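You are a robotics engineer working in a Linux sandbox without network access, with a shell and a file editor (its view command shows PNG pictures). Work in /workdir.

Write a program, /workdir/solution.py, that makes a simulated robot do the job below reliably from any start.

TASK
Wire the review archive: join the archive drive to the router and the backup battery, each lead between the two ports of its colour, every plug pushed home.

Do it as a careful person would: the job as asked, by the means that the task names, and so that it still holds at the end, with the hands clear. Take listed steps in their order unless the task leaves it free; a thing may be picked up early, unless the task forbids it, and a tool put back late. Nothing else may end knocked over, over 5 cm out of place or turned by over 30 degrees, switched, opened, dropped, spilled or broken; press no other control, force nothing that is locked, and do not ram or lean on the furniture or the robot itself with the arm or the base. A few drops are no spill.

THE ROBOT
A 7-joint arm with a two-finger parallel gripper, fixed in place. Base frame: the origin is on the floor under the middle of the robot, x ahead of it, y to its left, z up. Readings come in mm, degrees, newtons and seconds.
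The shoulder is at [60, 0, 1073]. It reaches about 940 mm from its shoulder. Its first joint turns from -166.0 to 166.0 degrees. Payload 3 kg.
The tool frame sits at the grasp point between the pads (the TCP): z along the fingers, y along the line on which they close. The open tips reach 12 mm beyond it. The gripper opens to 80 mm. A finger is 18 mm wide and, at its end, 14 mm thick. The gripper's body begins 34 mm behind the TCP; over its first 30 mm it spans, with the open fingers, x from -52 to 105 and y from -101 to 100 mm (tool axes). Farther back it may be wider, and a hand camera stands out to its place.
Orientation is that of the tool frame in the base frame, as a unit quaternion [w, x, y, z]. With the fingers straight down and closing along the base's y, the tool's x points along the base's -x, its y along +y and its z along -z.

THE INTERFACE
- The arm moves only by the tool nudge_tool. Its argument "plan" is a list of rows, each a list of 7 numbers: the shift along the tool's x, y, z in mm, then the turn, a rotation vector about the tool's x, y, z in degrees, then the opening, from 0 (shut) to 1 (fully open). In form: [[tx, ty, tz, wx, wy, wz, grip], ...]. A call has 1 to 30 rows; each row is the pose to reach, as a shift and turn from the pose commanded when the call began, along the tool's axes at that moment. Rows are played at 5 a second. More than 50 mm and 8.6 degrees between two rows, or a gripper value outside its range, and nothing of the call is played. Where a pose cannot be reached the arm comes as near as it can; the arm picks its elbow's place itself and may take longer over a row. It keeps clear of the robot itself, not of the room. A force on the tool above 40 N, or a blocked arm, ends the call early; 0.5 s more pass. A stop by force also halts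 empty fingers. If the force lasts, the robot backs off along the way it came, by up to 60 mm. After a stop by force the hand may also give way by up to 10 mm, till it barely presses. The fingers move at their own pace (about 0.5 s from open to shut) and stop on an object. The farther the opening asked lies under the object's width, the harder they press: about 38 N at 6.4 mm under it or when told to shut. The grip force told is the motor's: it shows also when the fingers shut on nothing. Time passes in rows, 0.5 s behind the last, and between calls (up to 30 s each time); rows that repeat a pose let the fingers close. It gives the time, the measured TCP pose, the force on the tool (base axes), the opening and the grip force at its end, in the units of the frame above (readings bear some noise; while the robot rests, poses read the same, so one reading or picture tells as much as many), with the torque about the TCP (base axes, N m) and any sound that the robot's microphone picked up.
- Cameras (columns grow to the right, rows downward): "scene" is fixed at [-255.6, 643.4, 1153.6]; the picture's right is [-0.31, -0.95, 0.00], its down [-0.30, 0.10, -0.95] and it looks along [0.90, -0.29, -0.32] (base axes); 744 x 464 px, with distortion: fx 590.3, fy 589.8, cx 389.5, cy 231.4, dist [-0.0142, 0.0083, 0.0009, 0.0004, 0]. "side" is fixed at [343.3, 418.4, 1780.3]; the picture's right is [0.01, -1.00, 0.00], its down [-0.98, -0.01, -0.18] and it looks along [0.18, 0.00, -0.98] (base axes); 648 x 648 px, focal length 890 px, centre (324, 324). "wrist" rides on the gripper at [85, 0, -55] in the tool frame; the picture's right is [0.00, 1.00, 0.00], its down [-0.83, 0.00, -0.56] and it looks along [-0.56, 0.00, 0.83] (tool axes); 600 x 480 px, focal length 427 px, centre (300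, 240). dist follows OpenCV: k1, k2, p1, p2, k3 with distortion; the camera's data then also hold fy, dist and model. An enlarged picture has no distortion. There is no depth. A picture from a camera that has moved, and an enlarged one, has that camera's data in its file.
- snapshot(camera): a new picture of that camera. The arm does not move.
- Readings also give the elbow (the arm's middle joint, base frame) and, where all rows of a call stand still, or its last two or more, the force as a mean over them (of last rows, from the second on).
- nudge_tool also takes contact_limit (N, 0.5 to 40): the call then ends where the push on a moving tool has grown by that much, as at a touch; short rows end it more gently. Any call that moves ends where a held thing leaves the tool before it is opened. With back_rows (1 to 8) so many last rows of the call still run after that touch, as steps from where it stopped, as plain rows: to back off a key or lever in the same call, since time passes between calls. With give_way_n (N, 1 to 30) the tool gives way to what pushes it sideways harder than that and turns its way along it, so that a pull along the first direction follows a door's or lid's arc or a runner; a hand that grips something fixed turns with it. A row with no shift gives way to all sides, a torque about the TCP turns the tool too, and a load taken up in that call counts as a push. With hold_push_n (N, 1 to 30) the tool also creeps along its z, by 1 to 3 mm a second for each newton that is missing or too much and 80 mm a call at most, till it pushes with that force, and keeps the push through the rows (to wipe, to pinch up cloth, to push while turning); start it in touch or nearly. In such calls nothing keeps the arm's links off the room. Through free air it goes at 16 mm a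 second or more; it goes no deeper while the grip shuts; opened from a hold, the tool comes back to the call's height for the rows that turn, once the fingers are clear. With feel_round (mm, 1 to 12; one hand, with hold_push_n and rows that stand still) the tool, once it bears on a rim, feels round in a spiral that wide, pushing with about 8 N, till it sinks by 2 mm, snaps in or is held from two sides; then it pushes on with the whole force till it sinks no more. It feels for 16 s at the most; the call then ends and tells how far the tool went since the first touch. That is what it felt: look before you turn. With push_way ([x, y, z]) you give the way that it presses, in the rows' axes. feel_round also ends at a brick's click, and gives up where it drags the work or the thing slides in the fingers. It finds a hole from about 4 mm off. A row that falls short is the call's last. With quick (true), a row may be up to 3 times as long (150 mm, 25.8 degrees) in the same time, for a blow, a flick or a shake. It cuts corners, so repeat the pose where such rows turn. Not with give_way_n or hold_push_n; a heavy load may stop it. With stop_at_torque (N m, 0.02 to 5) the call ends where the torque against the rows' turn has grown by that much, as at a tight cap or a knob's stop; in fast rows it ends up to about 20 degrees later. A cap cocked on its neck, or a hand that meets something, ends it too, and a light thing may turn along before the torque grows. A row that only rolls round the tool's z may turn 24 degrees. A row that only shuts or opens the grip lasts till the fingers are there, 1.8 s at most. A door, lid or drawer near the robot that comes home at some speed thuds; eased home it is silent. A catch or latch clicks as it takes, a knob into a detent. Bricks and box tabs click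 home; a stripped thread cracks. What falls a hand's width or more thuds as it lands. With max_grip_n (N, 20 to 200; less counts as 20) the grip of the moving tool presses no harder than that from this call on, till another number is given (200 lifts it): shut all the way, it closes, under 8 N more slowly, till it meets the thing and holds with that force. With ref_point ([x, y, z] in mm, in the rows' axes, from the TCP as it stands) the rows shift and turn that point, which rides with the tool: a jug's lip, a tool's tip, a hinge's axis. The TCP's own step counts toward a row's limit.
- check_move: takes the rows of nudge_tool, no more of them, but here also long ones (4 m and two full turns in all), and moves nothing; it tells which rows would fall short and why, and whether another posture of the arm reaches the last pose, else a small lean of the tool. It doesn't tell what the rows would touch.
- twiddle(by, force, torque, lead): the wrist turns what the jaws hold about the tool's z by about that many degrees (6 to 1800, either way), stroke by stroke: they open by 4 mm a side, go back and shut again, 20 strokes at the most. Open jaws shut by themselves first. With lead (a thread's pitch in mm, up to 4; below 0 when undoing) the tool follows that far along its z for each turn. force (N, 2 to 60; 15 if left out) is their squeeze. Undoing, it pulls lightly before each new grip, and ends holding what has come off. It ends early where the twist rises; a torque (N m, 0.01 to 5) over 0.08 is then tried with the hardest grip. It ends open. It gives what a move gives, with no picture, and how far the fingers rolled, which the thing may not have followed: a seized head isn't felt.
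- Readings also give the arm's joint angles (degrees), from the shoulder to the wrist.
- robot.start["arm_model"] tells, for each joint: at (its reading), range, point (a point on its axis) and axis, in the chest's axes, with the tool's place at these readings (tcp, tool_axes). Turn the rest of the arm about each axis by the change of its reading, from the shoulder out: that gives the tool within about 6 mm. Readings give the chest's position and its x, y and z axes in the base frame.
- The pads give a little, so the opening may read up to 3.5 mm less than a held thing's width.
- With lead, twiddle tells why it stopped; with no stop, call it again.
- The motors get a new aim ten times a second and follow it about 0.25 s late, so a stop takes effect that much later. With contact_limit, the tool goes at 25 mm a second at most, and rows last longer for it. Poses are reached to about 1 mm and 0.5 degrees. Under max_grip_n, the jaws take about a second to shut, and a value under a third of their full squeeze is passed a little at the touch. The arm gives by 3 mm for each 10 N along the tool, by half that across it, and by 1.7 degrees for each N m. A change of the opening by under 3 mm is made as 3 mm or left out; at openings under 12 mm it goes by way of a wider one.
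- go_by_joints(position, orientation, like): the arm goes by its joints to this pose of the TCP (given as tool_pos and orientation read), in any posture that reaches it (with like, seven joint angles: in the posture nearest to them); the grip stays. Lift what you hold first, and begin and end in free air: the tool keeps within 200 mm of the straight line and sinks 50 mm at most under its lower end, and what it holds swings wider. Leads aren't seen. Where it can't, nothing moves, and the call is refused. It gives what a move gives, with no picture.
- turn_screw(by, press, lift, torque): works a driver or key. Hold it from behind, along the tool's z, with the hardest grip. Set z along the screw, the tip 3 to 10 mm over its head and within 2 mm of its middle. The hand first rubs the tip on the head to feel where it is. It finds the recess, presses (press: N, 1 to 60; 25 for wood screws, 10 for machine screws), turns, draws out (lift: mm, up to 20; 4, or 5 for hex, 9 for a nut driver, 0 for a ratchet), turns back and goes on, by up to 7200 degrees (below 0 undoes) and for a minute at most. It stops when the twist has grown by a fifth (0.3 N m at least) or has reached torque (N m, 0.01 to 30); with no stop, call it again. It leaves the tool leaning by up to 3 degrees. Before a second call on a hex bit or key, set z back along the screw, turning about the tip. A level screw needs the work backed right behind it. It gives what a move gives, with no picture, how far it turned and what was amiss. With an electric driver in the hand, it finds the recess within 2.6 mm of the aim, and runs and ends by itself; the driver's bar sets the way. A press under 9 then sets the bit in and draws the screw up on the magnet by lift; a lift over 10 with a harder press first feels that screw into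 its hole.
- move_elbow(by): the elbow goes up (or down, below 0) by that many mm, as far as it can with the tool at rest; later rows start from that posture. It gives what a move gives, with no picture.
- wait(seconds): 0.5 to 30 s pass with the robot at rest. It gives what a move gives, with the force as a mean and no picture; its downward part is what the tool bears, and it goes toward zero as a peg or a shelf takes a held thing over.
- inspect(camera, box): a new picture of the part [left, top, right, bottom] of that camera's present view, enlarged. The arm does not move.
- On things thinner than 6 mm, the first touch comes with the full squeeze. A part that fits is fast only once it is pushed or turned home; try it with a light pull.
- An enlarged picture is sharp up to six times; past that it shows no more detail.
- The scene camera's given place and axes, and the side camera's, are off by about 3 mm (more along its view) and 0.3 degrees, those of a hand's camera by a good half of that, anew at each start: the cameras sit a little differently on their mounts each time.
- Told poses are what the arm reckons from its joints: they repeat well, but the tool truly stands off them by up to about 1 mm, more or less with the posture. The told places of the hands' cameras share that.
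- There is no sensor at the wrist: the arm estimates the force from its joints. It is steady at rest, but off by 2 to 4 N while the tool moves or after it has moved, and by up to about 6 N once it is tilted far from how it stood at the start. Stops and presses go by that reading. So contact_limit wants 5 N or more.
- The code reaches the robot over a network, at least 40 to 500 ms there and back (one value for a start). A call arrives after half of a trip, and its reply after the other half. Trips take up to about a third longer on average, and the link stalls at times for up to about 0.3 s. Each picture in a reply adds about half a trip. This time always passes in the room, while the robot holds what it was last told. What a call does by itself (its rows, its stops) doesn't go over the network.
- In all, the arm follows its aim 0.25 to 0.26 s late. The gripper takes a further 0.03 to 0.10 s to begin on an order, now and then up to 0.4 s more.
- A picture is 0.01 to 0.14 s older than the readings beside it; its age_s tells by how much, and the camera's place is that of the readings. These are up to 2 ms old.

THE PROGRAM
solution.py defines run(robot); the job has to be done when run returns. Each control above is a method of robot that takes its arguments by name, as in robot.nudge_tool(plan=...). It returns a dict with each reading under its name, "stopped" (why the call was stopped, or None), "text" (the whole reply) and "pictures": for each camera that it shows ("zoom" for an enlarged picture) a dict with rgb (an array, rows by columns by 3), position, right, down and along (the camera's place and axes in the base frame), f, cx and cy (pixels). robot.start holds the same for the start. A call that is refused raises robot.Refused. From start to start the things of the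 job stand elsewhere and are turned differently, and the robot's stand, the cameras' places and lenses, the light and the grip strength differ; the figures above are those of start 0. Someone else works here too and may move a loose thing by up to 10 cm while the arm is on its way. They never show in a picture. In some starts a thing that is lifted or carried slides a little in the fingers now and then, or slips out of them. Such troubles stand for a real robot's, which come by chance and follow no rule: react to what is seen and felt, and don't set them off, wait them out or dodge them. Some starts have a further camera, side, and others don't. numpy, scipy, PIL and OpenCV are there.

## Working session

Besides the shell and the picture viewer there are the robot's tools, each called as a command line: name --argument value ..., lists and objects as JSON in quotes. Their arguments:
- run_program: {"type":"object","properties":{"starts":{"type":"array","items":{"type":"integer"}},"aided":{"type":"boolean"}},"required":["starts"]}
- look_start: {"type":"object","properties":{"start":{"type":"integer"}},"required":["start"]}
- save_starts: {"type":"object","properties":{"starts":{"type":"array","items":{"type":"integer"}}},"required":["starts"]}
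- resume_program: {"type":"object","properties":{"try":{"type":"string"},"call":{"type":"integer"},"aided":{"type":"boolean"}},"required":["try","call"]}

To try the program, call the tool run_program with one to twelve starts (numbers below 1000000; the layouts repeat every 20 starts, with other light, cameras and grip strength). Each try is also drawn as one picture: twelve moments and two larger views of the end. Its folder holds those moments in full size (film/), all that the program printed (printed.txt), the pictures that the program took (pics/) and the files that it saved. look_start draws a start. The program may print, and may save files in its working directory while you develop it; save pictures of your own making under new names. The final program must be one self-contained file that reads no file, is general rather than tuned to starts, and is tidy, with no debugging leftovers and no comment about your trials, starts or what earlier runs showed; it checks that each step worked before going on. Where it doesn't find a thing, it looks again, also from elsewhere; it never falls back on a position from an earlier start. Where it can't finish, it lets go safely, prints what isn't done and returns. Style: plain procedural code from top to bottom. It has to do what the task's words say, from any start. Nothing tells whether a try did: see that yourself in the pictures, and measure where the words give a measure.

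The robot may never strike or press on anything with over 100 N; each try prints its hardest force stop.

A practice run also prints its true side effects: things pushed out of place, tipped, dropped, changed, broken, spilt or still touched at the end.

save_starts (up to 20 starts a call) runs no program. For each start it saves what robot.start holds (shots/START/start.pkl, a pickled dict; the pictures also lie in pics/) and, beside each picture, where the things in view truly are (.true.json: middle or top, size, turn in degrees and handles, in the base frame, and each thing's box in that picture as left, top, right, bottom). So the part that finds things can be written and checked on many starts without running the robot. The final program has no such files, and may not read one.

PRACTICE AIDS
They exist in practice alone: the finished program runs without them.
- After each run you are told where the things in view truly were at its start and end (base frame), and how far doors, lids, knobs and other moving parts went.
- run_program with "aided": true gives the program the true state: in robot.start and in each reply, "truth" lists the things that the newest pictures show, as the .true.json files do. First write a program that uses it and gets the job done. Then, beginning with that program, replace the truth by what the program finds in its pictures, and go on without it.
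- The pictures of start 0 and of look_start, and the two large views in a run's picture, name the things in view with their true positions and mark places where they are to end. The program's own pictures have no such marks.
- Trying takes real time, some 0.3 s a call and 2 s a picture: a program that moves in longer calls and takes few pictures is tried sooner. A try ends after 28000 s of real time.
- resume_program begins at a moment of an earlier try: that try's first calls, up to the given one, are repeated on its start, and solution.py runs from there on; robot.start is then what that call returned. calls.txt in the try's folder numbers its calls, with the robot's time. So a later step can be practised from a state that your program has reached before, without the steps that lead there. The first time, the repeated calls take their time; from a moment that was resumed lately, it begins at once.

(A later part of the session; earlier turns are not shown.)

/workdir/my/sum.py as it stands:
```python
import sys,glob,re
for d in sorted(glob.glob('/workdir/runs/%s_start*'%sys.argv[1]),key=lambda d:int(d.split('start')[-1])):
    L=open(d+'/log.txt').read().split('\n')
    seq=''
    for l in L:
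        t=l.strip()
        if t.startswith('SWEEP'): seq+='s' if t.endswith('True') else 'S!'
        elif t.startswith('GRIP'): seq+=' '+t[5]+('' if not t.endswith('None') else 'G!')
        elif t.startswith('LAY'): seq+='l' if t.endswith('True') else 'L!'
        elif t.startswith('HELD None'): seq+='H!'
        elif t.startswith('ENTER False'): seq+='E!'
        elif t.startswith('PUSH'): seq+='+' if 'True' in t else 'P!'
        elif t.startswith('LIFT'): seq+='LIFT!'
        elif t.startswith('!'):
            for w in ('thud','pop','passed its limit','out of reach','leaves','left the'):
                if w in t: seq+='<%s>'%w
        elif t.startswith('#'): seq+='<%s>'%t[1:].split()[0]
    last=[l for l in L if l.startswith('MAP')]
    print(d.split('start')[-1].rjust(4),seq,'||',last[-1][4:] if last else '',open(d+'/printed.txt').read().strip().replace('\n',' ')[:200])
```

run_program --starts '[2017,3000,3001,3002,3003,3004,3005,3006,3007,3008,3009,3010]'

```text
start 2017: the program ran to its end; ended at 668 s after 346 calls; force stops 0; side effects: none; picture: runs/032_start2017/film.png
truly, at the start (base frame, mm): blue lead middle [436.0, 488.0, 743.0]; blue plug middle [292.0, 582.0, 746.0], turned 57.0 degrees; blue plug middle [582.0, 395.0, 746.0], turned -123.0 degrees; green lead middle [496.0, 353.0, 743.0]; green plug middle [356.0, 482.0, 746.0], turned 47.0 degrees; green plug middle [634.0, 222.0, 746.0], turned -133.0 degrees; red lead middle [372.0, 378.0, 743.0]; red plug middle [218.0, 491.0, 746.0], turned 53.0 degrees; red plug middle [524.0, 263.0, 746.0], turned -127.0 degrees; medium star middle [292.0, 712.0, 779.0], turned -45.0 degrees; large star middle [248.0, 756.0, 790.0], turned -45.0 degrees; star holder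 middle [202.0, 803.0, 748.0], turned -45.0 degrees
truly, at the end (base frame, mm): blue lead middle [411.0, 474.0, 769.0]; blue plug middle [437.0, 578.0, 788.0], turned -45.0 degrees; blue plug middle [515.0, 501.0, 788.0], turned -45.0 degrees; green lead middle [551.0, 330.0, 764.0]; green plug middle [556.0, 457.0, 788.0], turned -45.0 degrees; green plug middle [676.0, 337.0, 787.0], turned -45.0 degrees; red lead middle [596.0, 286.0, 766.0]; red plug middle [598.0, 415.0, 788.0], turned -45.0 degrees; red plug middle [726.0, 287.0, 788.0], turned -45.0 degrees; medium star middle [292.0, 712.0, 779.0], turned -45.0 degrees; large star middle [248.0, 756.0, 790.0], turned -45.0 degrees

start 3000: the program ran to its end; ended at 691 s after 335 calls; force stops 0; side effects: none; picture: runs/032_start3000/film.png
truly, at the start (base frame, mm): blue lead middle [477.0, 531.0, 743.0]; blue plug middle [382.0, 676.0, 746.0], turned 34.0 degrees; blue plug middle [573.0, 388.0, 746.0], turned -146.0 degrees; green lead middle [688.0, 326.0, 743.0]; green plug middle [564.0, 472.0, 746.0], turned 40.0 degrees; green plug middle [809.0, 180.0, 746.0], turned -140.0 degrees; red lead middle [440.0, 383.0, 743.0]; red plug middle [300.0, 513.0, 746.0], turned 47.0 degrees; red plug middle [577.0, 251.0, 746.0], turned -133.0 degrees
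truly, at the end (base frame, mm): blue lead middle [447.0, 510.0, 771.0]; blue plug middle [472.0, 613.0, 788.0], turned -45.0 degrees; blue plug middle [551.0, 536.0, 788.0], turned -44.0 degrees; green lead middle [586.0, 365.0, 765.0]; green plug middle [591.0, 492.0, 788.0], turned -45.0 degrees; green plug middle [712.0, 372.0, 788.0], turned -45.0 degrees; red lead middle [631.0, 321.0, 767.0]; red plug middle [634.0, 450.0, 788.0], turned -45.0 degrees; red plug middle [761.0, 322.0, 788.0], turned -45.0 degrees; medium star middle [328.0, 747.0, 779.0], turned -45.0 degrees; large star middle [284.0, 791.0, 790.0], turned -45.0 degrees

start 3001: the program ran to its end; ended at 604 s after 306 calls; force stops 0; side effects: none; picture: runs/032_start3001/film.png
truly, at the start (base frame, mm): blue lead middle [454.0, 488.0, 743.0]; blue plug middle [347.0, 623.0, 746.0], turned 39.0 degrees; blue plug middle [562.0, 353.0, 746.0], turned -141.0 degrees; green lead middle [498.0, 366.0, 743.0]; green plug middle [352.0, 489.0, 746.0], turned 49.0 degrees; green plug middle [641.0, 240.0, 746.0], turned -131.0 degrees; red lead middle [347.0, 388.0, 743.0]; red plug middle [215.0, 526.0, 746.0], turned 43.0 degrees; red plug middle [476.0, 247.0, 746.0], turned -137.0 degrees
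truly, at the end (base frame, mm): blue lead middle [411.0, 475.0, 769.0]; blue plug middle [437.0, 579.0, 788.0], turned -45.0 degrees; blue plug middle [515.0, 501.0, 788.0], turned -45.0 degrees; green lead middle [551.0, 329.0, 764.0]; green plug middle [556.0, 457.0, 788.0], turned -44.0 degrees; green plug middle [676.0, 336.0, 787.0], turned -45.0 degrees; red lead middle [596.0, 285.0, 766.0]; red plug middle [598.0, 414.0, 788.0], turned -45.0 degrees; red plug middle [726.0, 287.0, 787.0], turned -45.0 degrees; medium star middle [292.0, 712.0, 779.0], turned -45.0 degrees; large star middle [248.0, 756.0, 790.0], turned -45.0 degrees

start 3002: the program ran to its end; ended at 821 s after 390 calls; force stops 0; side effects: none; picture: runs/032_start3002/film.png
truly, at the start (base frame, mm): blue lead middle [273.0, 490.0, 743.0]; blue plug middle [134.0, 593.0, 746.0], turned 54.0 degrees; blue plug middle [412.0, 388.0, 747.0], turned -126.0 degrees; green lead middle [411.0, 358.0, 743.0]; green plug middle [300.0, 513.0, 746.0], turned 35.0 degrees; green plug middle [519.0, 201.0, 746.0], turned -145.0 degrees; red lead middle [228.0, 346.0, 743.0]; red plug middle [87.0, 475.0, 746.0], turned 47.0 degrees; red plug middle [366.0, 215.0, 746.0], turned -133.0 degrees; medium star middle [151.0, 712.0, 779.0], turned -45.0 degrees; large star middle [107.0, 756.0, 790.0], turned -45.0 degrees
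truly, at the end (base frame, mm): blue lead middle [270.0, 475.0, 769.0]; blue plug middle [296.0, 579.0, 788.0], turned -45.0 degrees; blue plug middle [374.0, 501.0, 788.0], turned -45.0 degrees; green lead middle [410.0, 330.0, 764.0]; green plug middle [415.0, 457.0, 787.0], turned -45.0 degrees; green plug middle [535.0, 337.0, 788.0], turned -45.0 degrees; red lead middle [454.0, 285.0, 767.0]; red plug middle [457.0, 415.0, 788.0], turned -45.0 degrees; red plug middle [584.0, 287.0, 788.0], turned -46.0 degrees; medium star middle [151.0, 712.0, 779.0], turned -45.0 degrees; large star middle [107.0, 756.0, 790.0], turned -45.0 degrees

start 3003: the program ran to its end; ended at 946 s after 387 calls; force stops 0; side effects: none; picture: runs/032_start3003/film.png
truly, at the start (base frame, mm): blue lead middle [454.0, 547.0, 743.0]; blue plug middle [348.0, 683.0, 746.0], turned 39.0 degrees; blue plug middle [563.0, 414.0, 746.0], turned -141.0 degrees; green lead middle [596.0, 437.0, 743.0]; green plug middle [451.0, 561.0, 746.0], turned 49.0 degrees; green plug middle [739.0, 312.0, 746.0], turned -131.0 degrees; red lead middle [492.0, 389.0, 743.0]; red plug middle [383.0, 545.0, 746.0], turned 34.0 degrees; red plug middle [598.0, 230.0, 746.0], turned -146.0 degrees; medium star middle [292.0, 783.0, 779.0], turned -45.0 degrees
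truly, at the end (base frame, mm): blue lead middle [412.0, 546.0, 768.0]; blue plug middle [437.0, 649.0, 787.0], turned -45.0 degrees; blue plug middle [515.0, 571.0, 788.0], turned -45.0 degrees; green lead middle [550.0, 400.0, 764.0]; green plug middle [556.0, 528.0, 788.0], turned -45.0 degrees; green plug middle [675.0, 406.0, 788.0], turned -45.0 degrees; red lead middle [595.0, 356.0, 767.0]; red plug middle [598.0, 485.0, 788.0], turned -45.0 degrees; red plug middle [725.0, 358.0, 788.0], turned -45.0 degrees; medium star middle [292.0, 783.0, 779.0], turned -45.0 degrees; large star middle [248.0, 827.0, 790.0], turned -45.0 degrees

start 3004: the program ran to its end; ended at 981 s after 414 calls; force stops 0; side effects: none; picture: runs/032_start3004/film.png
truly, at the start (base frame, mm): blue lead middle [452.0, 460.0, 743.0]; blue plug middle [335.0, 584.0, 746.0], turned 41.0 degrees; blue plug middle [585.0, 354.0, 746.0], turned -127.0 degrees; green lead middle [542.0, 360.0, 744.0]; green plug middle [433.0, 516.0, 746.0], turned 35.0 degrees; green plug middle [650.0, 203.0, 746.0], turned -145.0 degrees; red lead middle [378.0, 359.0, 743.0]; red plug middle [231.0, 481.0, 746.0], turned 50.0 degrees; red plug middle [523.0, 236.0, 746.0], turned -130.0 degrees; large star middle [284.0, 720.0, 790.0], turned -45.0 degrees; medium star middle [328.0, 677.0, 779.0], turned -45.0 degrees; small star middle [237.0, 767.0, 770.0], turned -45.0 degrees; star holder middle [237.0, 767.0, 748.0], turned -45.0 degrees; medium star middle [190.0, 814.0, 779.0], turned -45.0 degrees
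truly, at the end (base frame, mm): blue lead middle [446.0, 440.0, 771.0]; blue plug middle [472.0, 543.0, 788.0], turned -46.0 degrees; blue plug middle [550.0, 465.0, 788.0], turned -45.0 degrees; green lead middle [586.0, 294.0, 764.0]; green plug middle [592.0, 421.0, 788.0], turned -45.0 degrees; green plug middle [712.0, 301.0, 788.0], turned -45.0 degrees; red lead middle [631.0, 249.0, 766.0]; red plug middle [633.0, 378.0, 788.0], turned -45.0 degrees; red plug middle [760.0, 251.0, 788.0], turned -45.0 degrees; medium star middle [328.0, 677.0, 779.0], turned -45.0 degrees; large star middle [284.0, 720.0, 790.0], turned -45.0 degrees

start 3005: the program ran to its end; ended at 596 s after 319 calls; force stops 0; side effects: none; picture: runs/032_start3005/film.png
truly, at the start (base frame, mm): blue lead middle [470.0, 457.0, 743.0]; blue plug middle [323.0, 547.0, 746.0], turned 59.0 degrees; blue plug middle [618.0, 368.0, 746.0], turned -121.0 degrees; green lead middle [576.0, 291.0, 743.0]; green plug middle [451.0, 435.0, 746.0], turned 41.0 degrees; green plug middle [699.0, 146.0, 746.0], turned -139.0 degrees; red lead middle [402.0, 425.0, 743.0]; red plug middle [261.0, 553.0, 746.0], turned 47.0 degrees; red plug middle [542.0, 295.0, 746.0], turned -133.0 degrees
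truly, at the end (base frame, mm): blue lead middle [482.0, 474.0, 769.0]; blue plug middle [508.0, 578.0, 788.0], turned -44.0 degrees; blue plug middle [585.0, 500.0, 788.0], turned -44.0 degrees; green lead middle [622.0, 330.0, 763.0]; green plug middle [627.0, 457.0, 787.0], turned -45.0 degrees; green plug middle [747.0, 337.0, 787.0], turned -45.0 degrees; red lead middle [667.0, 284.0, 766.0]; red plug middle [669.0, 414.0, 788.0], turned -45.0 degrees; red plug middle [796.0, 287.0, 787.0], turned -45.0 degrees; medium star middle [363.0, 712.0, 779.0], turned -45.0 degrees; large star middle [319.0, 756.0, 790.0], turned -45.0 degrees

start 3006: the program ran to its end; ended at 769 s after 368 calls; force stops 0; side effects: none; picture: runs/032_start3006/film.png
truly, at the start (base frame, mm): blue lead middle [463.0, 519.0, 743.0]; blue plug middle [330.0, 628.0, 746.0], turned 54.0 degrees; blue plug middle [584.0, 396.0, 746.0], turned -139.0 degrees; green lead middle [635.0, 398.0, 743.0]; green plug middle [514.0, 546.0, 746.0], turned 39.0 degrees; green plug middle [753.0, 249.0, 746.0], turned -141.0 degrees; red lead middle [400.0, 452.0, 743.0]; red plug middle [255.0, 575.0, 746.0], turned 49.0 degrees; red plug middle [543.0, 325.0, 746.0], turned -131.0 degrees
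truly, at the end (base frame, mm): blue lead middle [447.0, 511.0, 768.0]; blue plug middle [473.0, 614.0, 787.0], turned -45.0 degrees; blue plug middle [550.0, 536.0, 788.0], turned -45.0 degrees; green lead middle [587.0, 365.0, 765.0]; green plug middle [591.0, 492.0, 788.0], turned -44.0 degrees; green plug middle [712.0, 372.0, 788.0], turned -45.0 degrees; red lead middle [631.0, 321.0, 767.0]; red plug middle [634.0, 450.0, 788.0], turned -45.0 degrees; red plug middle [761.0, 322.0, 788.0], turned -45.0 degrees; medium star middle [328.0, 747.0, 779.0], turned -45.0 degrees; large star middle [284.0, 791.0, 790.0], turned -45.0 degrees

start 3007: the program ran to its end; ended at 757 s after 330 calls; force stops 0; side effects: none; picture: runs/032_start3007/film.png
truly, at the start (base frame, mm): blue lead middle [451.0, 328.0, 743.0]; blue plug middle [331.0, 452.0, 746.0], turned 44.0 degrees; blue plug middle [572.0, 205.0, 746.0], turned -136.0 degrees; green lead middle [562.0, 165.0, 743.0]; green plug middle [414.0, 285.0, 746.0], turned 51.0 degrees; green plug middle [709.0, 44.0, 746.0], turned -129.0 degrees; red lead middle [403.0, 210.0, 743.0]; red plug middle [289.0, 362.0, 746.0], turned 36.0 degrees; red plug middle [515.0, 55.0, 746.0], turned -144.0 degrees
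truly, at the end (base frame, mm): blue lead middle [376.0, 369.0, 769.0]; blue plug middle [402.0, 473.0, 788.0], turned -45.0 degrees; blue plug middle [480.0, 395.0, 788.0], turned -45.0 degrees; green lead middle [516.0, 223.0, 764.0]; green plug middle [520.0, 350.0, 788.0], turned -44.0 degrees; green plug middle [640.0, 231.0, 788.0], turned -45.0 degrees; red lead middle [560.0, 179.0, 767.0]; red plug middle [563.0, 309.0, 788.0], turned -45.0 degrees; red plug middle [690.0, 181.0, 788.0], turned -45.0 degrees; medium star middle [257.0, 606.0, 779.0], turned -45.0 degrees; large star middle [213.0, 650.0, 790.0], turned -45.0 degrees

start 3008: the program ran to its end; ended at 774 s after 349 calls; force stops 0; side effects: none; picture: runs/032_start3008/film.png
truly, at the start (base frame, mm): blue lead middle [334.0, 440.0, 743.0]; blue plug middle [221.0, 570.0, 746.0], turned 41.0 degrees; blue plug middle [448.0, 311.0, 746.0], turned -139.0 degrees; green lead middle [461.0, 255.0, 743.0]; green plug middle [312.0, 373.0, 746.0], turned 51.0 degrees; green plug middle [609.0, 135.0, 746.0], turned -129.0 degrees; red lead middle [406.0, 224.0, 743.0]; red plug middle [250.0, 334.0, 746.0], turned 54.0 degrees; red plug middle [560.0, 111.0, 746.0], turned -126.0 degrees; medium star middle [186.0, 677.0, 779.0], turned -45.0 degrees; large star middle [142.0, 721.0, 790.0], turned -45.0 degrees; star holder middle [96.0, 767.0, 748.0], turned -45.0 degrees
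truly, at the end (base frame, mm): blue lead middle [305.0, 439.0, 771.0]; blue plug middle [331.0, 543.0, 788.0], turned -45.0 degrees; blue plug middle [409.0, 465.0, 788.0], turned -45.0 degrees; green lead middle [445.0, 295.0, 765.0]; green plug middle [450.0, 422.0, 788.0], turned -45.0 degrees; green plug middle [570.0, 301.0, 788.0], turned -45.0 degrees; red lead middle [490.0, 250.0, 767.0]; red plug middle [492.0, 379.0, 788.0], turned -45.0 degrees; red plug middle [620.0, 252.0, 788.0], turned -45.0 degrees; medium star middle [186.0, 677.0, 779.0], turned -45.0 degrees; large star middle [142.0, 721.0, 790.0], turned -45.0 degrees

start 3009: the program ran to its end; ended at 709 s after 347 calls; force stops 0; side effects: none; picture: runs/032_start3009/film.png
truly, at the start (base frame, mm): blue lead middle [553.0, 418.0, 743.0]; blue plug middle [430.0, 537.0, 746.0], turned 46.0 degrees; blue plug middle [682.0, 303.0, 746.0], turned -132.0 degrees; green lead middle [548.0, 325.0, 743.0]; green plug middle [384.0, 422.0, 746.0], turned 59.0 degrees; green plug middle [711.0, 226.0, 746.0], turned -121.0 degrees; red lead middle [456.0, 498.0, 744.0]; red plug middle [288.0, 587.0, 746.0], turned 57.0 degrees; red plug middle [628.0, 416.0, 746.0], turned -115.0 degrees
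truly, at the end (base frame, mm): blue lead middle [446.0, 509.0, 770.0]; blue plug middle [472.0, 613.0, 787.0], turned -45.0 degrees; blue plug middle [550.0, 535.0, 788.0], turned -44.0 degrees; green lead middle [586.0, 365.0, 764.0]; green plug middle [591.0, 492.0, 788.0], turned -45.0 degrees; green plug middle [712.0, 372.0, 787.0], turned -45.0 degrees; red lead middle [631.0, 321.0, 766.0]; red plug middle [634.0, 450.0, 788.0], turned -45.0 degrees; red plug middle [761.0, 322.0, 788.0], turned -45.0 degrees; medium star middle [327.0, 747.0, 779.0], turned -45.0 degrees; large star middle [284.0, 791.0, 790.0], turned -45.0 degrees

start 3010: the program ran to its end; ended at 735 s after 363 calls; force stops 0; side effects: none; picture: runs/032_start3010/film.png
truly, at the start (base frame, mm): blue lead middle [487.0, 386.0, 743.0]; blue plug middle [370.0, 513.0, 746.0], turned 43.0 degrees; blue plug middle [605.0, 260.0, 746.0], turned -137.0 degrees; green lead middle [567.0, 350.0, 743.0]; green plug middle [411.0, 459.0, 747.0], turned 55.0 degrees; green plug middle [721.0, 238.0, 746.0], turned -125.0 degrees; red lead middle [571.0, 216.0, 743.0]; red plug middle [430.0, 345.0, 746.0], turned 47.0 degrees; red plug middle [708.0, 84.0, 746.0], turned -133.0 degrees
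truly, at the end (base frame, mm): blue lead middle [446.0, 440.0, 770.0]; blue plug middle [473.0, 543.0, 788.0], turned -45.0 degrees; blue plug middle [550.0, 466.0, 788.0], turned -45.0 degrees; green lead middle [586.0, 295.0, 764.0]; green plug middle [592.0, 422.0, 788.0], turned -45.0 degrees; green plug middle [711.0, 301.0, 788.0], turned -45.0 degrees; red lead middle [631.0, 250.0, 766.0]; red plug middle [634.0, 379.0, 788.0], turned -45.0 degrees; red plug middle [760.0, 251.0, 787.0], turned -45.0 degrees; medium star middle [327.0, 677.0, 779.0], turned -45.0 degrees
```

```bash
cd /workdir; python3 my/sum.py 032 | cut -c1-230; for d in runs/032_*; do grep ^mount $d/log.txt | cut -c1-75 | tr '\n' '|'; echo; done; grep -h -c snap runs/032_*/log.txt | tr '\n' ' '
```

```text
2017  rl gls bls b+ b+ g+ g+ r+ r+ || 13 t=667  | in: b4.3 b1.3 g0.7 r1.8 g-0.7 r0.8 
3000  rlss bls b+ b+ g+ g+ r+ r+ || 13 t=691  | in: b2.1 b1.0 g0.7 r0.4 g-0.4 r0.5 
3001  gls bl b+ b+ g+ g+ r+ r+ || 11 t=604  | in: b0.8 b1.2 g0.6 r1.1 g2.1 r2.3 
3002  gls bl gl bl gl b+ b+ g+ g+ r+ r+ || 14 t=820  | in: b-2.0 b1.4 g0.9 r1.2 g0.9 r1.5 
3003  rlsss gls bls b+ b+ g+ g+ r+ r+ || 16 t=945  | in: b-1.8 b0.7 g0.6 r1.2 g1.4 r0.3 
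3004  rl gls bl gl bl gl bl b+ b+ g+ g+ r+ r+ || 16 t=980  | in: b0.6 b1.0 g0.2 r1.7 g-2.6 r2.0 
3005  rl gl bl b+ b+ g+ g+ r+ r+ || 11 t=596  | in: b-2.0 b4.1 g2.0 r2.7 g3.4 r3.6 
3006  rls gls blss b+ g+ g+ r+ b+ r+ || 15 t=768  | in: b0.3 b0.6 g0.8 r0.8 g-3.7 r1.2 
3007  rl gls bl b+ b+ g+ g+ r+ r+ || 12 t=756  | in: b-2.6 b0.4 g1.1 r0.0 g0.8 r1.4 
3008  rls gls bl b+ b+ g+ g+ r+ r+ || 13 t=773  | in: b1.2 b0.8 g1.0 r0.9 g-0.7 r-0.8 
3009 s rl rls bl b+ b+ g+ g+ r+ r+ || 13 t=709  | in: b2.1 b1.3 g0.2 r0.5 g0.2 r0.4 
3010  rl rls gls bl b+ b+ g+ g+ r+ r+ || 14 t=735  | in: b-4.6 b0.9 g-0.5 r-0.4 g1.3 r1.2 
mount [-2.25 -0.78 -0.33 -0.14  0.01  0.2 ] desk 737.4 yaw 45.1 z [785.9, 7|mount [-2.24  1.73 -2.26 -0.1   0.01  0.2 ] desk 740.4 yaw 45.1 z [789.0, 7|
mount [ 1.21 -0.01 -0.38  0.02 -0.08  0.1 ] desk 739.3 yaw 44.9 z [787.2, 7|mount [ 1.22  0.75 -0.99  0.03 -0.09  0.1 ] desk 740.2 yaw 44.9 z [788.1, 7|
mount [ 0.04  0.3  -0.02  0.1  -0.   -0.16] desk 740.7 yaw 45.1 z [788.7, 7|mount [ 0.04  0.23  0.03  0.09 -0.   -0.16] desk 740.6 yaw 45.1 z [788.6, 7|
mount [ 0.77  3.14  5.28 -0.09  0.05 -0.13] desk 740.9 yaw 45.1 z [789.1, 7|mount [ 0.77  2.53  5.75 -0.1   0.04 -0.13] desk 740.2 yaw 45.1 z [788.3, 7|
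mount [-1.74  0.38  1.38 -0.04  0.17  0.08] desk 739.0 yaw 44.9 z [786.7, 7|mount [-1.72  1.71  0.31 -0.01  0.17  0.08] desk 740.6 yaw 44.9 z [788.2, 7|
mount [-0.61  1.71  1.23  0.33  0.22 -0.04] desk 739.6 yaw 45.2 z [787.4, 7|mount [-0.61  2.09  0.93  0.34  0.22 -0.04] desk 740.0 yaw 45.2 z [787.8, 7|
mount [-0.74 -0.59 -2.96  0.23 -0.31 -0.29] desk 736.5 yaw 45.0 z [784.9, 7|mount [-0.73  2.37 -5.38  0.28 -0.31 -0.29] desk 740.1 yaw 45.0 z [788.5, 7|
mount [ 0.49 -0.8  -1.42  0.02  0.14  0.21] desk 740.3 yaw 44.9 z [788.5, 7|mount [ 0.49 -1.01 -1.25  0.02  0.14  0.21] desk 740.0 yaw 44.9 z [788.2, 7|
mount [-0.27  0.48  1.21 -0.06 -0.03 -0.07] desk 740.4 yaw 45.1 z [788.5, 7|mount [-0.27  0.32  1.34 -0.06 -0.03 -0.07] desk 740.2 yaw 45.1 z [788.3, 7|
mount [ 0.53 -0.01  1.05 -0.16 -0.04 -0.14] desk 741.4 yaw 45.1 z [789.4, 7|mount [ 0.53 -1.22  1.98 -0.19 -0.04 -0.14] desk 740.0 yaw 45.1 z [788.0, 7|
mount [-2.75  0.95  2.32 -0.14 -0.28  0.05] desk 741.0 yaw 44.9 z [789.3, 7|mount [-2.76  0.57  2.62 -0.15 -0.28  0.05] desk 740.6 yaw 44.9 z [788.8, 7|
mount [ 0.29 -0.36 -0.77  0.01 -0.01  0.07] desk 740.3 yaw 45.1 z [788.4, 7|mount [ 0.29 -0.44 -0.7   0.01 -0.01  0.07] desk 740.2 yaw 45.1 z [788.3, 7|
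6 6 6 6 6 6 6 6 6 6 6 6 
```

View /workdir/runs/032_start3004/film.png

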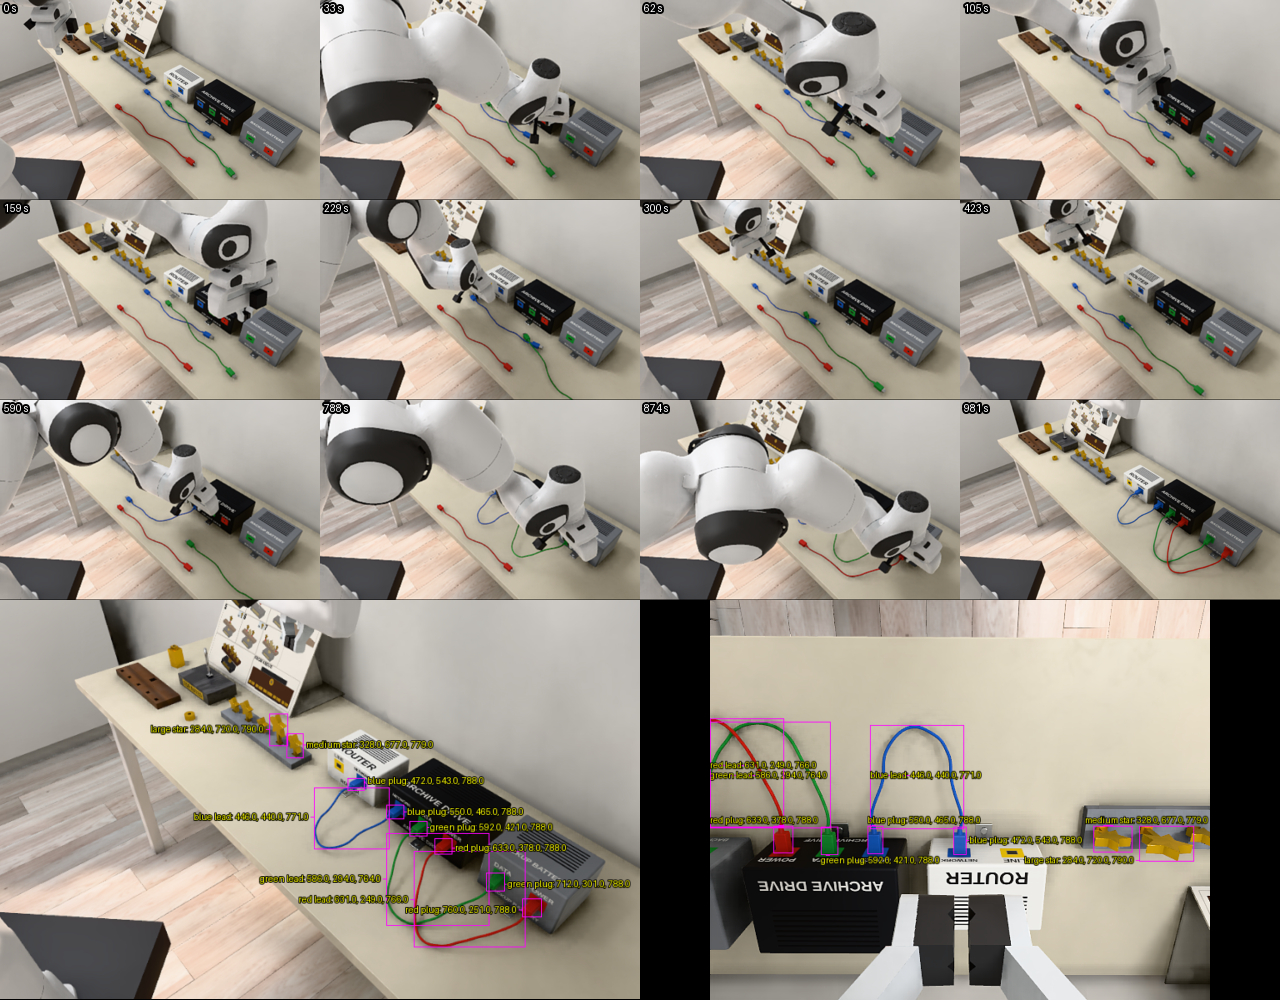

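```bash
cd /workdir && rm -rf runs/024_*/pics runs/027_*/pics runs/031_start20{02,06,07,09,10,12,15}/pics; echo ok
```

```text
ok
```

run_program --starts '[3011,3012,3013,3014,3015,3016,3017,3018,3019,41524,77742,123466]'

```text
start 3011: the program ran to its end; ended at 794 s after 359 calls; force stops 0; side effects: none; picture: runs/033_start3011/film.png
truly, at the start (base frame, mm): blue lead middle [320.0, 439.0, 743.0]; blue plug middle [189.0, 551.0, 746.0], turned 48.0 degrees; blue plug middle [458.0, 336.0, 746.0], turned -128.0 degrees; green lead middle [480.0, 312.0, 743.0]; green plug middle [314.0, 406.0, 746.0], turned 59.0 degrees; green plug middle [647.0, 220.0, 746.0], turned -119.0 degrees; red lead middle [201.0, 457.0, 743.0]; red plug middle [117.0, 629.0, 746.0], turned 20.0 degrees; red plug middle [288.0, 287.0, 746.0], turned -154.0 degrees
truly, at the end (base frame, mm): blue lead middle [234.0, 510.0, 770.0]; blue plug middle [261.0, 614.0, 788.0], turned -45.0 degrees; blue plug middle [338.0, 536.0, 788.0], turned -45.0 degrees; green lead middle [375.0, 365.0, 765.0]; green plug middle [380.0, 492.0, 788.0], turned -45.0 degrees; green plug middle [500.0, 372.0, 788.0], turned -45.0 degrees; red lead middle [419.0, 321.0, 768.0]; red plug middle [422.0, 450.0, 788.0], turned -45.0 degrees; red plug middle [549.0, 323.0, 788.0], turned -46.0 degrees; medium star middle [115.0, 747.0, 779.0], turned -45.0 degrees; large star middle [72.0, 791.0, 790.0], turned -45.0 degrees

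start 3012: the program ran to its end; ended at 715 s after 356 calls; force stops 0; side effects: none; picture: runs/033_start3012/film.png
truly, at the start (base frame, mm): blue lead middle [451.0, 471.0, 743.0]; blue plug middle [331.0, 596.0, 746.0], turned 44.0 degrees; blue plug middle [572.0, 348.0, 746.0], turned -136.0 degrees; green lead middle [591.0, 276.0, 743.0]; green plug middle [430.0, 378.0, 746.0], turned 57.0 degrees; green plug middle [750.0, 171.0, 746.0], turned -123.0 degrees; red lead middle [485.0, 268.0, 743.0]; red plug middle [367.0, 418.0, 746.0], turned 38.0 degrees; red plug middle [601.0, 117.0, 746.0], turned -142.0 degrees; medium star middle [327.0, 677.0, 779.0], turned -45.0 degrees; large star middle [284.0, 721.0, 790.0], turned -45.0 degrees
truly, at the end (base frame, mm): blue lead middle [446.0, 440.0, 769.0]; blue plug middle [472.0, 543.0, 787.0], turned -45.0 degrees; blue plug middle [550.0, 465.0, 788.0], turned -45.0 degrees; green lead middle [586.0, 295.0, 764.0]; green plug middle [591.0, 422.0, 788.0], turned -45.0 degrees; green plug middle [712.0, 301.0, 788.0], turned -45.0 degrees; red lead middle [630.0, 250.0, 767.0]; red plug middle [633.0, 379.0, 788.0], turned -45.0 degrees; red plug middle [760.0, 252.0, 788.0], turned -46.0 degrees; medium star middle [327.0, 677.0, 779.0], turned -45.0 degrees; large star middle [284.0, 721.0, 790.0], turned -45.0 degrees

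start 3013: the program ran to its end; ended at 675 s after 348 calls; force stops 0; side effects: none; picture: runs/033_start3013/film.png
truly, at the start (base frame, mm): blue lead middle [716.0, 9.0, 743.0]; blue plug middle [712.0, 182.0, 746.0], turned 1.0 degrees; blue plug middle [721.0, -163.0, 746.0], turned -179.0 degrees; green lead middle [684.0, -216.0, 743.0]; green plug middle [654.0, -28.0, 746.0], turned 9.0 degrees; green plug middle [712.0, -404.0, 746.0], turned -171.0 degrees; red lead middle [633.0, 67.0, 743.0]; red plug middle [680.0, 251.0, 746.0], turned -15.0 degrees; red plug middle [582.0, -117.0, 746.0], turned 165.0 degrees
truly, at the end (base frame, mm): blue lead middle [676.0, 95.0, 769.0]; blue plug middle [767.0, 150.0, 787.0], turned -90.0 degrees; blue plug middle [768.0, 40.0, 788.0], turned -90.0 degrees; green lead middle [672.0, -106.0, 764.0]; green plug middle [766.0, -20.0, 788.0], turned -90.0 degrees; green plug middle [765.0, -190.0, 788.0], turned -90.0 degrees; red lead middle [673.0, -169.0, 766.0]; red plug middle [767.0, -80.0, 788.0], turned -90.0 degrees; red plug middle [765.0, -260.0, 787.0], turned -90.0 degrees; medium star middle [760.0, 347.0, 779.0], turned -90.0 degrees

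start 3014: the program ran to its end; ended at 644 s after 330 calls; force stops 0; side effects: none; picture: runs/033_start3014/film.png
truly, at the start (base frame, mm): blue lead middle [476.0, 468.0, 743.0]; blue plug middle [342.0, 577.0, 746.0], turned 51.0 degrees; blue plug middle [610.0, 360.0, 746.0], turned -129.0 degrees; green lead middle [631.0, 325.0, 743.0]; green plug middle [476.0, 435.0, 746.0], turned 54.0 degrees; green plug middle [785.0, 212.0, 746.0], turned -126.0 degrees; red lead middle [495.0, 387.0, 743.0]; red plug middle [334.0, 490.0, 746.0], turned 57.0 degrees; red plug middle [653.0, 280.0, 746.0], turned -123.0 degrees
truly, at the end (base frame, mm): blue lead middle [482.0, 475.0, 768.0]; blue plug middle [508.0, 578.0, 787.0], turned -44.0 degrees; blue plug middle [586.0, 501.0, 788.0], turned -45.0 degrees; green lead middle [622.0, 329.0, 764.0]; green plug middle [627.0, 457.0, 788.0], turned -45.0 degrees; green plug middle [747.0, 336.0, 787.0], turned -45.0 degrees; red lead middle [666.0, 285.0, 766.0]; red plug middle [669.0, 414.0, 788.0], turned -45.0 degrees; red plug middle [796.0, 287.0, 787.0], turned -46.0 degrees; medium star middle [363.0, 712.0, 779.0], turned -45.0 degrees; large star middle [319.0, 756.0, 790.0], turned -45.0 degrees

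start 3015: the program ran to its end; ended at 723 s after 386 calls; force stops 0; side effects: none; picture: runs/033_start3015/film.png
truly, at the start (base frame, mm): blue lead middle [495.0, 523.0, 743.0]; blue plug middle [364.0, 635.0, 746.0], turned 50.0 degrees; blue plug middle [627.0, 412.0, 746.0], turned -130.0 degrees; green lead middle [604.0, 345.0, 743.0]; green plug middle [443.0, 447.0, 746.0], turned 57.0 degrees; green plug middle [763.0, 241.0, 746.0], turned -123.0 degrees; red lead middle [489.0, 344.0, 743.0]; red plug middle [353.0, 477.0, 746.0], turned 45.0 degrees; red plug middle [623.0, 208.0, 746.0], turned -135.0 degrees
truly, at the end (base frame, mm): blue lead middle [411.0, 546.0, 769.0]; blue plug middle [437.0, 649.0, 787.0], turned -45.0 degrees; blue plug middle [514.0, 571.0, 788.0], turned -45.0 degrees; green lead middle [551.0, 400.0, 764.0]; green plug middle [556.0, 528.0, 788.0], turned -45.0 degrees; green plug middle [676.0, 407.0, 788.0], turned -45.0 degrees; red lead middle [596.0, 356.0, 767.0]; red plug middle [598.0, 485.0, 788.0], turned -45.0 degrees; red plug middle [726.0, 358.0, 788.0], turned -45.0 degrees; medium star middle [292.0, 783.0, 779.0], turned -45.0 degrees; large star middle [248.0, 827.0, 790.0], turned -45.0 degrees

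start 3016: the program ran to its end; ended at 801 s after 401 calls; force stops 0; side effects: none; picture: runs/033_start3016/film.png
truly, at the start (base frame, mm): blue lead middle [318.0, 485.0, 743.0]; blue plug middle [186.0, 595.0, 746.0], turned 51.0 degrees; blue plug middle [452.0, 376.0, 746.0], turned -129.0 degrees; green lead middle [515.0, 300.0, 743.0]; green plug middle [369.0, 421.0, 746.0], turned 44.0 degrees; green plug middle [677.0, 202.0, 746.0], turned -117.0 degrees; red lead middle [387.0, 322.0, 743.0]; red plug middle [240.0, 444.0, 746.0], turned 50.0 degrees; red plug middle [533.0, 199.0, 746.0], turned -130.0 degrees; medium star middle [151.0, 712.0, 779.0], turned -45.0 degrees
truly, at the end (base frame, mm): blue lead middle [270.0, 474.0, 768.0]; blue plug middle [296.0, 578.0, 787.0], turned -44.0 degrees; blue plug middle [374.0, 501.0, 788.0], turned -45.0 degrees; green lead middle [410.0, 329.0, 764.0]; green plug middle [415.0, 456.0, 787.0], turned -43.0 degrees; green plug middle [535.0, 337.0, 787.0], turned -45.0 degrees; red lead middle [454.0, 285.0, 766.0]; red plug middle [457.0, 414.0, 787.0], turned -45.0 degrees; red plug middle [584.0, 287.0, 787.0], turned -45.0 degrees; medium star middle [151.0, 712.0, 779.0], turned -45.0 degrees; large star middle [107.0, 756.0, 790.0], turned -45.0 degrees

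start 3017: the program ran to its end; ended at 781 s after 349 calls; force stops 0; side effects: none; picture: runs/033_start3017/film.png
truly, at the start (base frame, mm): blue lead middle [436.0, 487.0, 743.0]; blue plug middle [292.0, 582.0, 746.0], turned 57.0 degrees; blue plug middle [582.0, 394.0, 746.0], turned -123.0 degrees; green lead middle [496.0, 353.0, 743.0]; green plug middle [356.0, 482.0, 746.0], turned 47.0 degrees; green plug middle [634.0, 221.0, 746.0], turned -133.0 degrees; red lead middle [372.0, 378.0, 743.0]; red plug middle [218.0, 491.0, 746.0], turned 53.0 degrees; red plug middle [524.0, 263.0, 746.0], turned -127.0 degrees
truly, at the end (base frame, mm): blue lead middle [411.0, 474.0, 769.0]; blue plug middle [437.0, 578.0, 788.0], turned -45.0 degrees; blue plug middle [515.0, 500.0, 788.0], turned -45.0 degrees; green lead middle [551.0, 329.0, 764.0]; green plug middle [556.0, 456.0, 787.0], turned -44.0 degrees; green plug middle [676.0, 336.0, 787.0], turned -45.0 degrees; red lead middle [596.0, 285.0, 767.0]; red plug middle [598.0, 414.0, 788.0], turned -45.0 degrees; red plug middle [726.0, 287.0, 788.0], turned -45.0 degrees; medium star middle [292.0, 712.0, 779.0], turned -45.0 degrees; large star middle [248.0, 756.0, 790.0], turned -45.0 degrees

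start 3018: the program ran to its end; ended at 486 s after 269 calls; force stops 0; side effects: none; picture: runs/033_start3018/film.png
truly, at the start (base frame, mm): blue lead middle [415.0, 563.0, 743.0]; blue plug middle [287.0, 679.0, 746.0], turned 48.0 degrees; blue plug middle [544.0, 449.0, 746.0], turned -132.0 degrees; green lead middle [506.0, 368.0, 743.0]; green plug middle [336.0, 455.0, 746.0], turned 62.0 degrees; green plug middle [674.0, 278.0, 746.0], turned -118.0 degrees; red lead middle [435.0, 438.0, 743.0]; red plug middle [264.0, 523.0, 746.0], turned 63.0 degrees; red plug middle [604.0, 349.0, 746.0], turned -117.0 degrees
truly, at the end (base frame, mm): blue lead middle [415.0, 563.0, 743.0]; blue plug middle [287.0, 679.0, 746.0], turned 48.0 degrees; blue plug middle [544.0, 449.0, 746.0], turned -132.0 degrees; green lead middle [445.0, 435.0, 765.0]; green plug middle [450.0, 563.0, 788.0], turned -44.0 degrees; green plug middle [570.0, 443.0, 788.0], turned -45.0 degrees; red lead middle [490.0, 391.0, 767.0]; red plug middle [493.0, 521.0, 788.0], turned -44.0 degrees; red plug middle [619.0, 393.0, 788.0], turned -45.0 degrees
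Not done: the blue lead is not pushed home in both of its ports.

start 3019: the program ran to its end; ended at 641 s after 327 calls; force stops 0; side effects: none; picture: runs/033_start3019/film.png
truly, at the start (base frame, mm): blue lead middle [412.0, 473.0, 743.0]; blue plug middle [290.0, 594.0, 746.0], turned 45.0 degrees; blue plug middle [536.0, 353.0, 746.0], turned -135.0 degrees; green lead middle [446.0, 385.0, 743.0]; green plug middle [293.0, 499.0, 746.0], turned 53.0 degrees; green plug middle [596.0, 268.0, 746.0], turned -127.0 degrees; red lead middle [287.0, 403.0, 743.0]; red plug middle [156.0, 541.0, 746.0], turned 43.0 degrees; red plug middle [415.0, 261.0, 746.0], turned -137.0 degrees
truly, at the end (base frame, mm): blue lead middle [305.0, 510.0, 770.0]; blue plug middle [331.0, 614.0, 788.0], turned -45.0 degrees; blue plug middle [409.0, 536.0, 788.0], turned -45.0 degrees; green lead middle [445.0, 365.0, 764.0]; green plug middle [450.0, 492.0, 788.0], turned -45.0 degrees; green plug middle [570.0, 372.0, 788.0], turned -45.0 degrees; red lead middle [489.0, 321.0, 766.0]; red plug middle [493.0, 450.0, 788.0], turned -45.0 degrees; red plug middle [620.0, 323.0, 787.0], turned -46.0 degrees; medium star middle [186.0, 747.0, 779.0], turned -45.0 degrees; large star middle [142.0, 791.0, 790.0], turned -45.0 degrees

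start 41524: the program ran to its end; ended at 948 s after 420 calls; force stops 0; side effects: none; picture: runs/033_start41524/film.png
truly, at the start (base frame, mm): blue lead middle [452.0, 460.0, 743.0]; blue plug middle [335.0, 584.0, 746.0], turned 41.0 degrees; blue plug middle [585.0, 354.0, 746.0], turned -127.0 degrees; green lead middle [542.0, 360.0, 744.0]; green plug middle [433.0, 516.0, 746.0], turned 35.0 degrees; green plug middle [650.0, 203.0, 746.0], turned -145.0 degrees; red lead middle [378.0, 359.0, 743.0]; red plug middle [231.0, 481.0, 746.0], turned 50.0 degrees; red plug middle [523.0, 236.0, 746.0], turned -130.0 degrees
truly, at the end (base frame, mm): blue lead middle [447.0, 439.0, 768.0]; blue plug middle [473.0, 543.0, 787.0], turned -44.0 degrees; blue plug middle [550.0, 465.0, 788.0], turned -45.0 degrees; green lead middle [585.0, 295.0, 765.0]; green plug middle [592.0, 421.0, 788.0], turned -45.0 degrees; green plug middle [711.0, 301.0, 787.0], turned -46.0 degrees; red lead middle [631.0, 250.0, 766.0]; red plug middle [634.0, 379.0, 788.0], turned -45.0 degrees; red plug middle [761.0, 251.0, 787.0], turned -45.0 degrees; medium star middle [328.0, 677.0, 779.0], turned -45.0 degrees; large star middle [284.0, 720.0, 790.0], turned -45.0 degrees

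start 77742: the program ran to its end; ended at 720 s after 372 calls; force stops 0; side effects: none; picture: runs/033_start77742/film.png
truly, at the start (base frame, mm): blue lead middle [272.0, 490.0, 743.0]; blue plug middle [134.0, 593.0, 746.0], turned 54.0 degrees; blue plug middle [412.0, 388.0, 747.0], turned -126.0 degrees; green lead middle [411.0, 358.0, 743.0]; green plug middle [300.0, 513.0, 746.0], turned 35.0 degrees; green plug middle [519.0, 201.0, 746.0], turned -145.0 degrees; red lead middle [228.0, 346.0, 743.0]; red plug middle [87.0, 475.0, 746.0], turned 47.0 degrees; red plug middle [366.0, 215.0, 746.0], turned -133.0 degrees
truly, at the end (base frame, mm): blue lead middle [270.0, 475.0, 768.0]; blue plug middle [295.0, 578.0, 787.0], turned -45.0 degrees; blue plug middle [373.0, 501.0, 788.0], turned -45.0 degrees; green lead middle [409.0, 330.0, 764.0]; green plug middle [415.0, 457.0, 788.0], turned -45.0 degrees; green plug middle [535.0, 337.0, 787.0], turned -45.0 degrees; red lead middle [454.0, 286.0, 766.0]; red plug middle [457.0, 415.0, 788.0], turned -45.0 degrees; red plug middle [584.0, 287.0, 787.0], turned -46.0 degrees; medium star middle [151.0, 712.0, 779.0], turned -45.0 degrees

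start 123466: the program ran to its end; ended at 740 s after 384 calls; force stops 0; side effects: none; picture: runs/033_start123466/film.png
truly, at the start (base frame, mm): blue lead middle [463.0, 519.0, 743.0]; blue plug middle [330.0, 628.0, 746.0], turned 54.0 degrees; blue plug middle [584.0, 396.0, 746.0], turned -139.0 degrees; green lead middle [635.0, 398.0, 743.0]; green plug middle [514.0, 546.0, 746.0], turned 39.0 degrees; green plug middle [753.0, 249.0, 746.0], turned -141.0 degrees; red lead middle [400.0, 452.0, 743.0]; red plug middle [255.0, 576.0, 746.0], turned 49.0 degrees; red plug middle [543.0, 326.0, 746.0], turned -131.0 degrees
truly, at the end (base frame, mm): blue lead middle [446.0, 510.0, 768.0]; blue plug middle [472.0, 614.0, 787.0], turned -45.0 degrees; blue plug middle [550.0, 536.0, 788.0], turned -45.0 degrees; green lead middle [586.0, 365.0, 764.0]; green plug middle [591.0, 492.0, 787.0], turned -44.0 degrees; green plug middle [712.0, 372.0, 787.0], turned -45.0 degrees; red lead middle [631.0, 321.0, 766.0]; red plug middle [633.0, 450.0, 787.0], turned -45.0 degrees; red plug middle [761.0, 323.0, 788.0], turned -45.0 degrees; medium star middle [327.0, 747.0, 779.0], turned -45.0 degrees; large star middle [284.0, 791.0, 790.0], turned -45.0 degrees
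```

```bash
cd /workdir && python3 my/sum.py 033 | cut -c1-200; grep -v '^     ' runs/033_start3018/log.txt | cut -c1-200; cat my/draw.py; python3 my/draw.py runs/033_start3018/map02.pkl runs/033_start3018/map1*.pkl
```

```text
3011 s rG! rls bl b+ b+ g+s g+ r+ r+ || 14 t=793  | in: b-0.9 b0.4 g0.7 r0.1 g-3.1 r-0.1 
3012  rls gls bls b+ b+ g+ g+ r+ r+ || 14 t=714  | in: b-3.5 b1.7 g1.7 r2.0 g2.2 r2.8 
3013 s rl rls bls b+ b+ g+ g+ r+ r+ || 14 t=675  | in: b-3.1 b1.8 g0.5 r0.2 g1.9 r1.0 
3014  rls gl bl b+ b+ g+ g+ r+ r+ || 12 t=644  | in: b-3.7 b0.9 g0.4 r1.6 g1.4 r1.3 
3015  rl rls gls bls b+ b+ g+ g+ r+ r+ || 15 t=723  | in: b1.8 b2.7 g0.4 r1.9 g1.6 r1.7 
3016  rl rls blss b+ b+ gE!+s g+ r+ r+ || 15 t=800  | in: b-1.5 b1.3 g1.8 r1.5 g-3.3 r1.5 
3017  rl gls bls b+ b+ g+ g+ r+ r+ || 13 t=780  | in: b2.2 b1.0 g1.6 r0.9 g-0.7 r-1.7 
3018 s rl rl g+ g+ r+ r+ || 12 t=486 b(-196,47,6)90 b(142,27,6)-85 | in: g1.3 r0.9 g-0.2 r1.8 Not done: the blue lead is not pushed home in both of its ports.
3019 s gls bl b+ b+ g+ g+ r+ r+ || 12 t=641  | in: b-1.8 b1.1 g0.8 r0.9 g-1.6 r2.9 
41524  rl gls bl gl bl gl bl g+ g+ b+ b+ r+ r+ || 16 t=947  | in: b-2.0 b0.7 g0.0 r0.5 g1.8 r1.3 
77742  gl bl gl bl gl b+ b+ g+ g+ r+ r+ || 13 t=720  | in: b-1.7 b1.4 g0.0 r0.5 g0.5 r-0.1 
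123466  rls gls blss b+ g+ g+ r+ b+ r+ || 15 t=740  | in: b-3.6 b3.0 g2.6 r2.6 g-2.5 r4.9 
mount [-0.78 -1.67 -2.07 -0.26  0.24 -0.48] desk 739.7 yaw 45.2 z [787.7, 788.1, 787.8, 787.5, 787.3, 787.6, 787.9] y [0.2, 0.4, 0.2, -0.4, -0.7, 0.1, 0.2]
MAP 1 t=39 b(142,27,6)-85 b(-196,47,6)90 g(-4,170,6)106 g(354,57,6)-69 r(255,57,6)-73 r(-102,172,6)106 | in: 
mount [-0.76 -0.38 -3.12 -0.24  0.24 -0.47] desk 741.2 yaw 45.2 z [789.3, 789.6, 789.4, 789.1, 788.9, 789.2, 789.4] y [0.1, 0.4, 0.2, -0.3, -0.7, 0.1, 0.1]
MAP 2 t=74 b(143,26,6)-85 b(-196,46,6)94 g(-4,169,6)106 g(356,55,6)-73 r(-103,172,6)106 r(256,55,6)-69 | in: 
  SWEEP (227,40,15) tilt 21 to (227,121,15) True
MAP 3 t=107 b(142,27,6)-85 b(-196,46,6)90 g(-3,169,6)94 g(352,70,6)-45 r(-103,172,6)106 r(263,113,6)-61 | in: 
  GRIP r(263,113,6)-61 [15.0, 5.0, 6.0, 32.0] op 14.7 [-2.6  0.  13.6] pitch 15.0
  LAY (275,215,0) -96 True
MAP 4 t=153 b(143,26,6)-89 b(-195,46,6)90 g(-3,169,6)94 g(353,71,6)-49 r(280,214,6)-97 r(-92,162,6)90 | in: 
  GRIP r(-92,162,6)90 [15.0, 2.2, 6.0, 34.0] op 15.4 [-3.3 -0.  10.8] pitch 15.0
  LAY (-106,215,0) 90 True
MAP 5 t=199 b(143,26,6)-85 b(-196,46,6)94 g(-3,169,6)94 g(354,71,6)-53 r(-109,210,6)86 r(268,208,6)-85 | in: 
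  GRIP g(-3,169,6)94 [15.0, 2.2, 6.0, 34.0] op 15.0 [-3.3 -0.  10.8] pitch 15.0
  HELD [-3.3  1.3 10.9] pitch 12.2 op 15.4
  ENTER True gap 3.6 off [-1.4 -1.2]
  PUSH True (2,18,56) F 4 t=243
MAP 6 t=259 b(142,26,6)-85 b(-196,46,6)90 g(288,97,6)-65 r(-109,211,6)86 r(268,208,6)-89 | in: g1.0
  GRIP g(288,97,6)-65 [23.0, 2.2, 6.0, 34.0] op 15.0 [-1.5  0.  11.8] pitch 23.0
  HELD [-1.1  1.4 12.8] pitch 22.6 op 15.0
  ENTER True gap 4.7 off [-0.5  1.3]
  PUSH True (171,20,60) F 5 t=308
MAP 7 t=325 b(142,26,6)-85 b(-196,46,6)94 r(268,208,6)-89 r(-110,211,6)86 | in: g1.4 g1.5
  GRIP r(268,208,6)-89 [15.0, 2.2, 6.0, 34.0] op 15.0 [-3.3 -0.  10.8] pitch 15.0
  HELD [-3.2  1.8 11.2] pitch 12.6 op 15.0
  ENTER True gap 4.3 off [-0.3 -1.3]
  PUSH True (242,19,57) F 5 t=371
MAP 8 t=387 b(-196,46,6)90 b(142,26,6)-85 r(-39,206,6)94 | in: g1.5 g-0.8 r0.8
  GRIP r(-39,206,6)94 [15.0, 2.2, 6.0, 34.0] op 15.0 [-3.3 -0.  10.8] pitch 15.0
  HELD [-3.1  1.5 11.5] pitch 12.5 op 15.0
  ENTER True gap 6.5 off [-1.1 -1.2]
  PUSH True (62,19,57) F 4 t=438
MAP 9 t=455 b(142,26,6)-85 b(-196,47,6)90 | in: g1.1 r0.6 g0.7 r1.0
MAP 10 t=466 b(-196,46,6)90 b(142,26,6)-85 | in: g1.5 r6.0 g2.4 r2.8
MAP 11 t=476 b(-196,47,6)90 b(142,27,6)-85 | in: g1.7 r1.3 g0.4 r-0.7
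MAP 12 t=486 b(-196,47,6)90 b(142,27,6)-85 | in: g1.3 r0.9 g-0.2 r1.8
import sys; sys.path.insert(0,'/workdir/my')
import pickle,glob
from lib import *
def loadjob(f):
    job=pickle.load(open(f,'rb'));job['views']=[with_masks(v) for v in job['views']];read_map(job);return job
def top(job,label='',s=0.9,cloud=False):
    x,y=np.meshgrid(np.arange(480,-480,-1/s),np.arange(-30,300,1/s));P=from_row(job,x,y,4.0)
    ims=[sample(v['rgb'],project(v,P)) for v in job['views']]
    vs=sorted(range(3),key=lambda i:-in_row(job,job['views'][i]['pos'])[0])
    im=np.where((x>0)[...,None],ims[vs[0]],ims[vs[2]])[...,::-1].copy()
    def px(p): q=in_row(job,p);return np.stack([(480-q[...,0])*s,(q[...,1]+30)*s],-1).round().astype(int)
    if cloud:
        im=(im*0.35+160).astype(np.uint8)
        for c,pts in job['cords'].items():
            col=cv2.applyColorMap(np.clip((pts[:,2]-job['desk'])*4.5,0,255).astype(np.uint8)[:,None],cv2.COLORMAP_JET)[:,0]
            for p,k in zip(px(pts),col): cv2.circle(im,tuple(map(int,p)),0,tuple(map(int,k)))
    for p in job['plugs']: cv2.arrowedLine(im,tuple(map(int,px(p['pos']))),tuple(map(int,px(p['pos']+30*p['axes'][:,0]))),(0,0,0),1)
    cv2.putText(im,label,(5,im.shape[0]-8),0,0.6,(255,0,255),2);return im
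def sheet(ims,cols,name):
    while len(ims)%cols: ims.append(ims[0]*0)
    cv2.imwrite(f'/workdir/my/{name}.png',np.vstack([np.hstack(ims[i:i+cols]) for i in range(0,len(ims),cols)]))
if __name__=='__main__':
    cloud='-c' in sys.argv;fs=[a for a in sys.argv[1:] if a!='-c']
    cols=2 if len(fs)<=8 else 3
    sheet([top(loadjob(f) if cloud else pickle.load(open(f,'rb')),f.split('/')[-2]+' '+f[-6:-4],0.9 if cols==2 else 0.66,cloud) for f in fs],cols,'maps')
```

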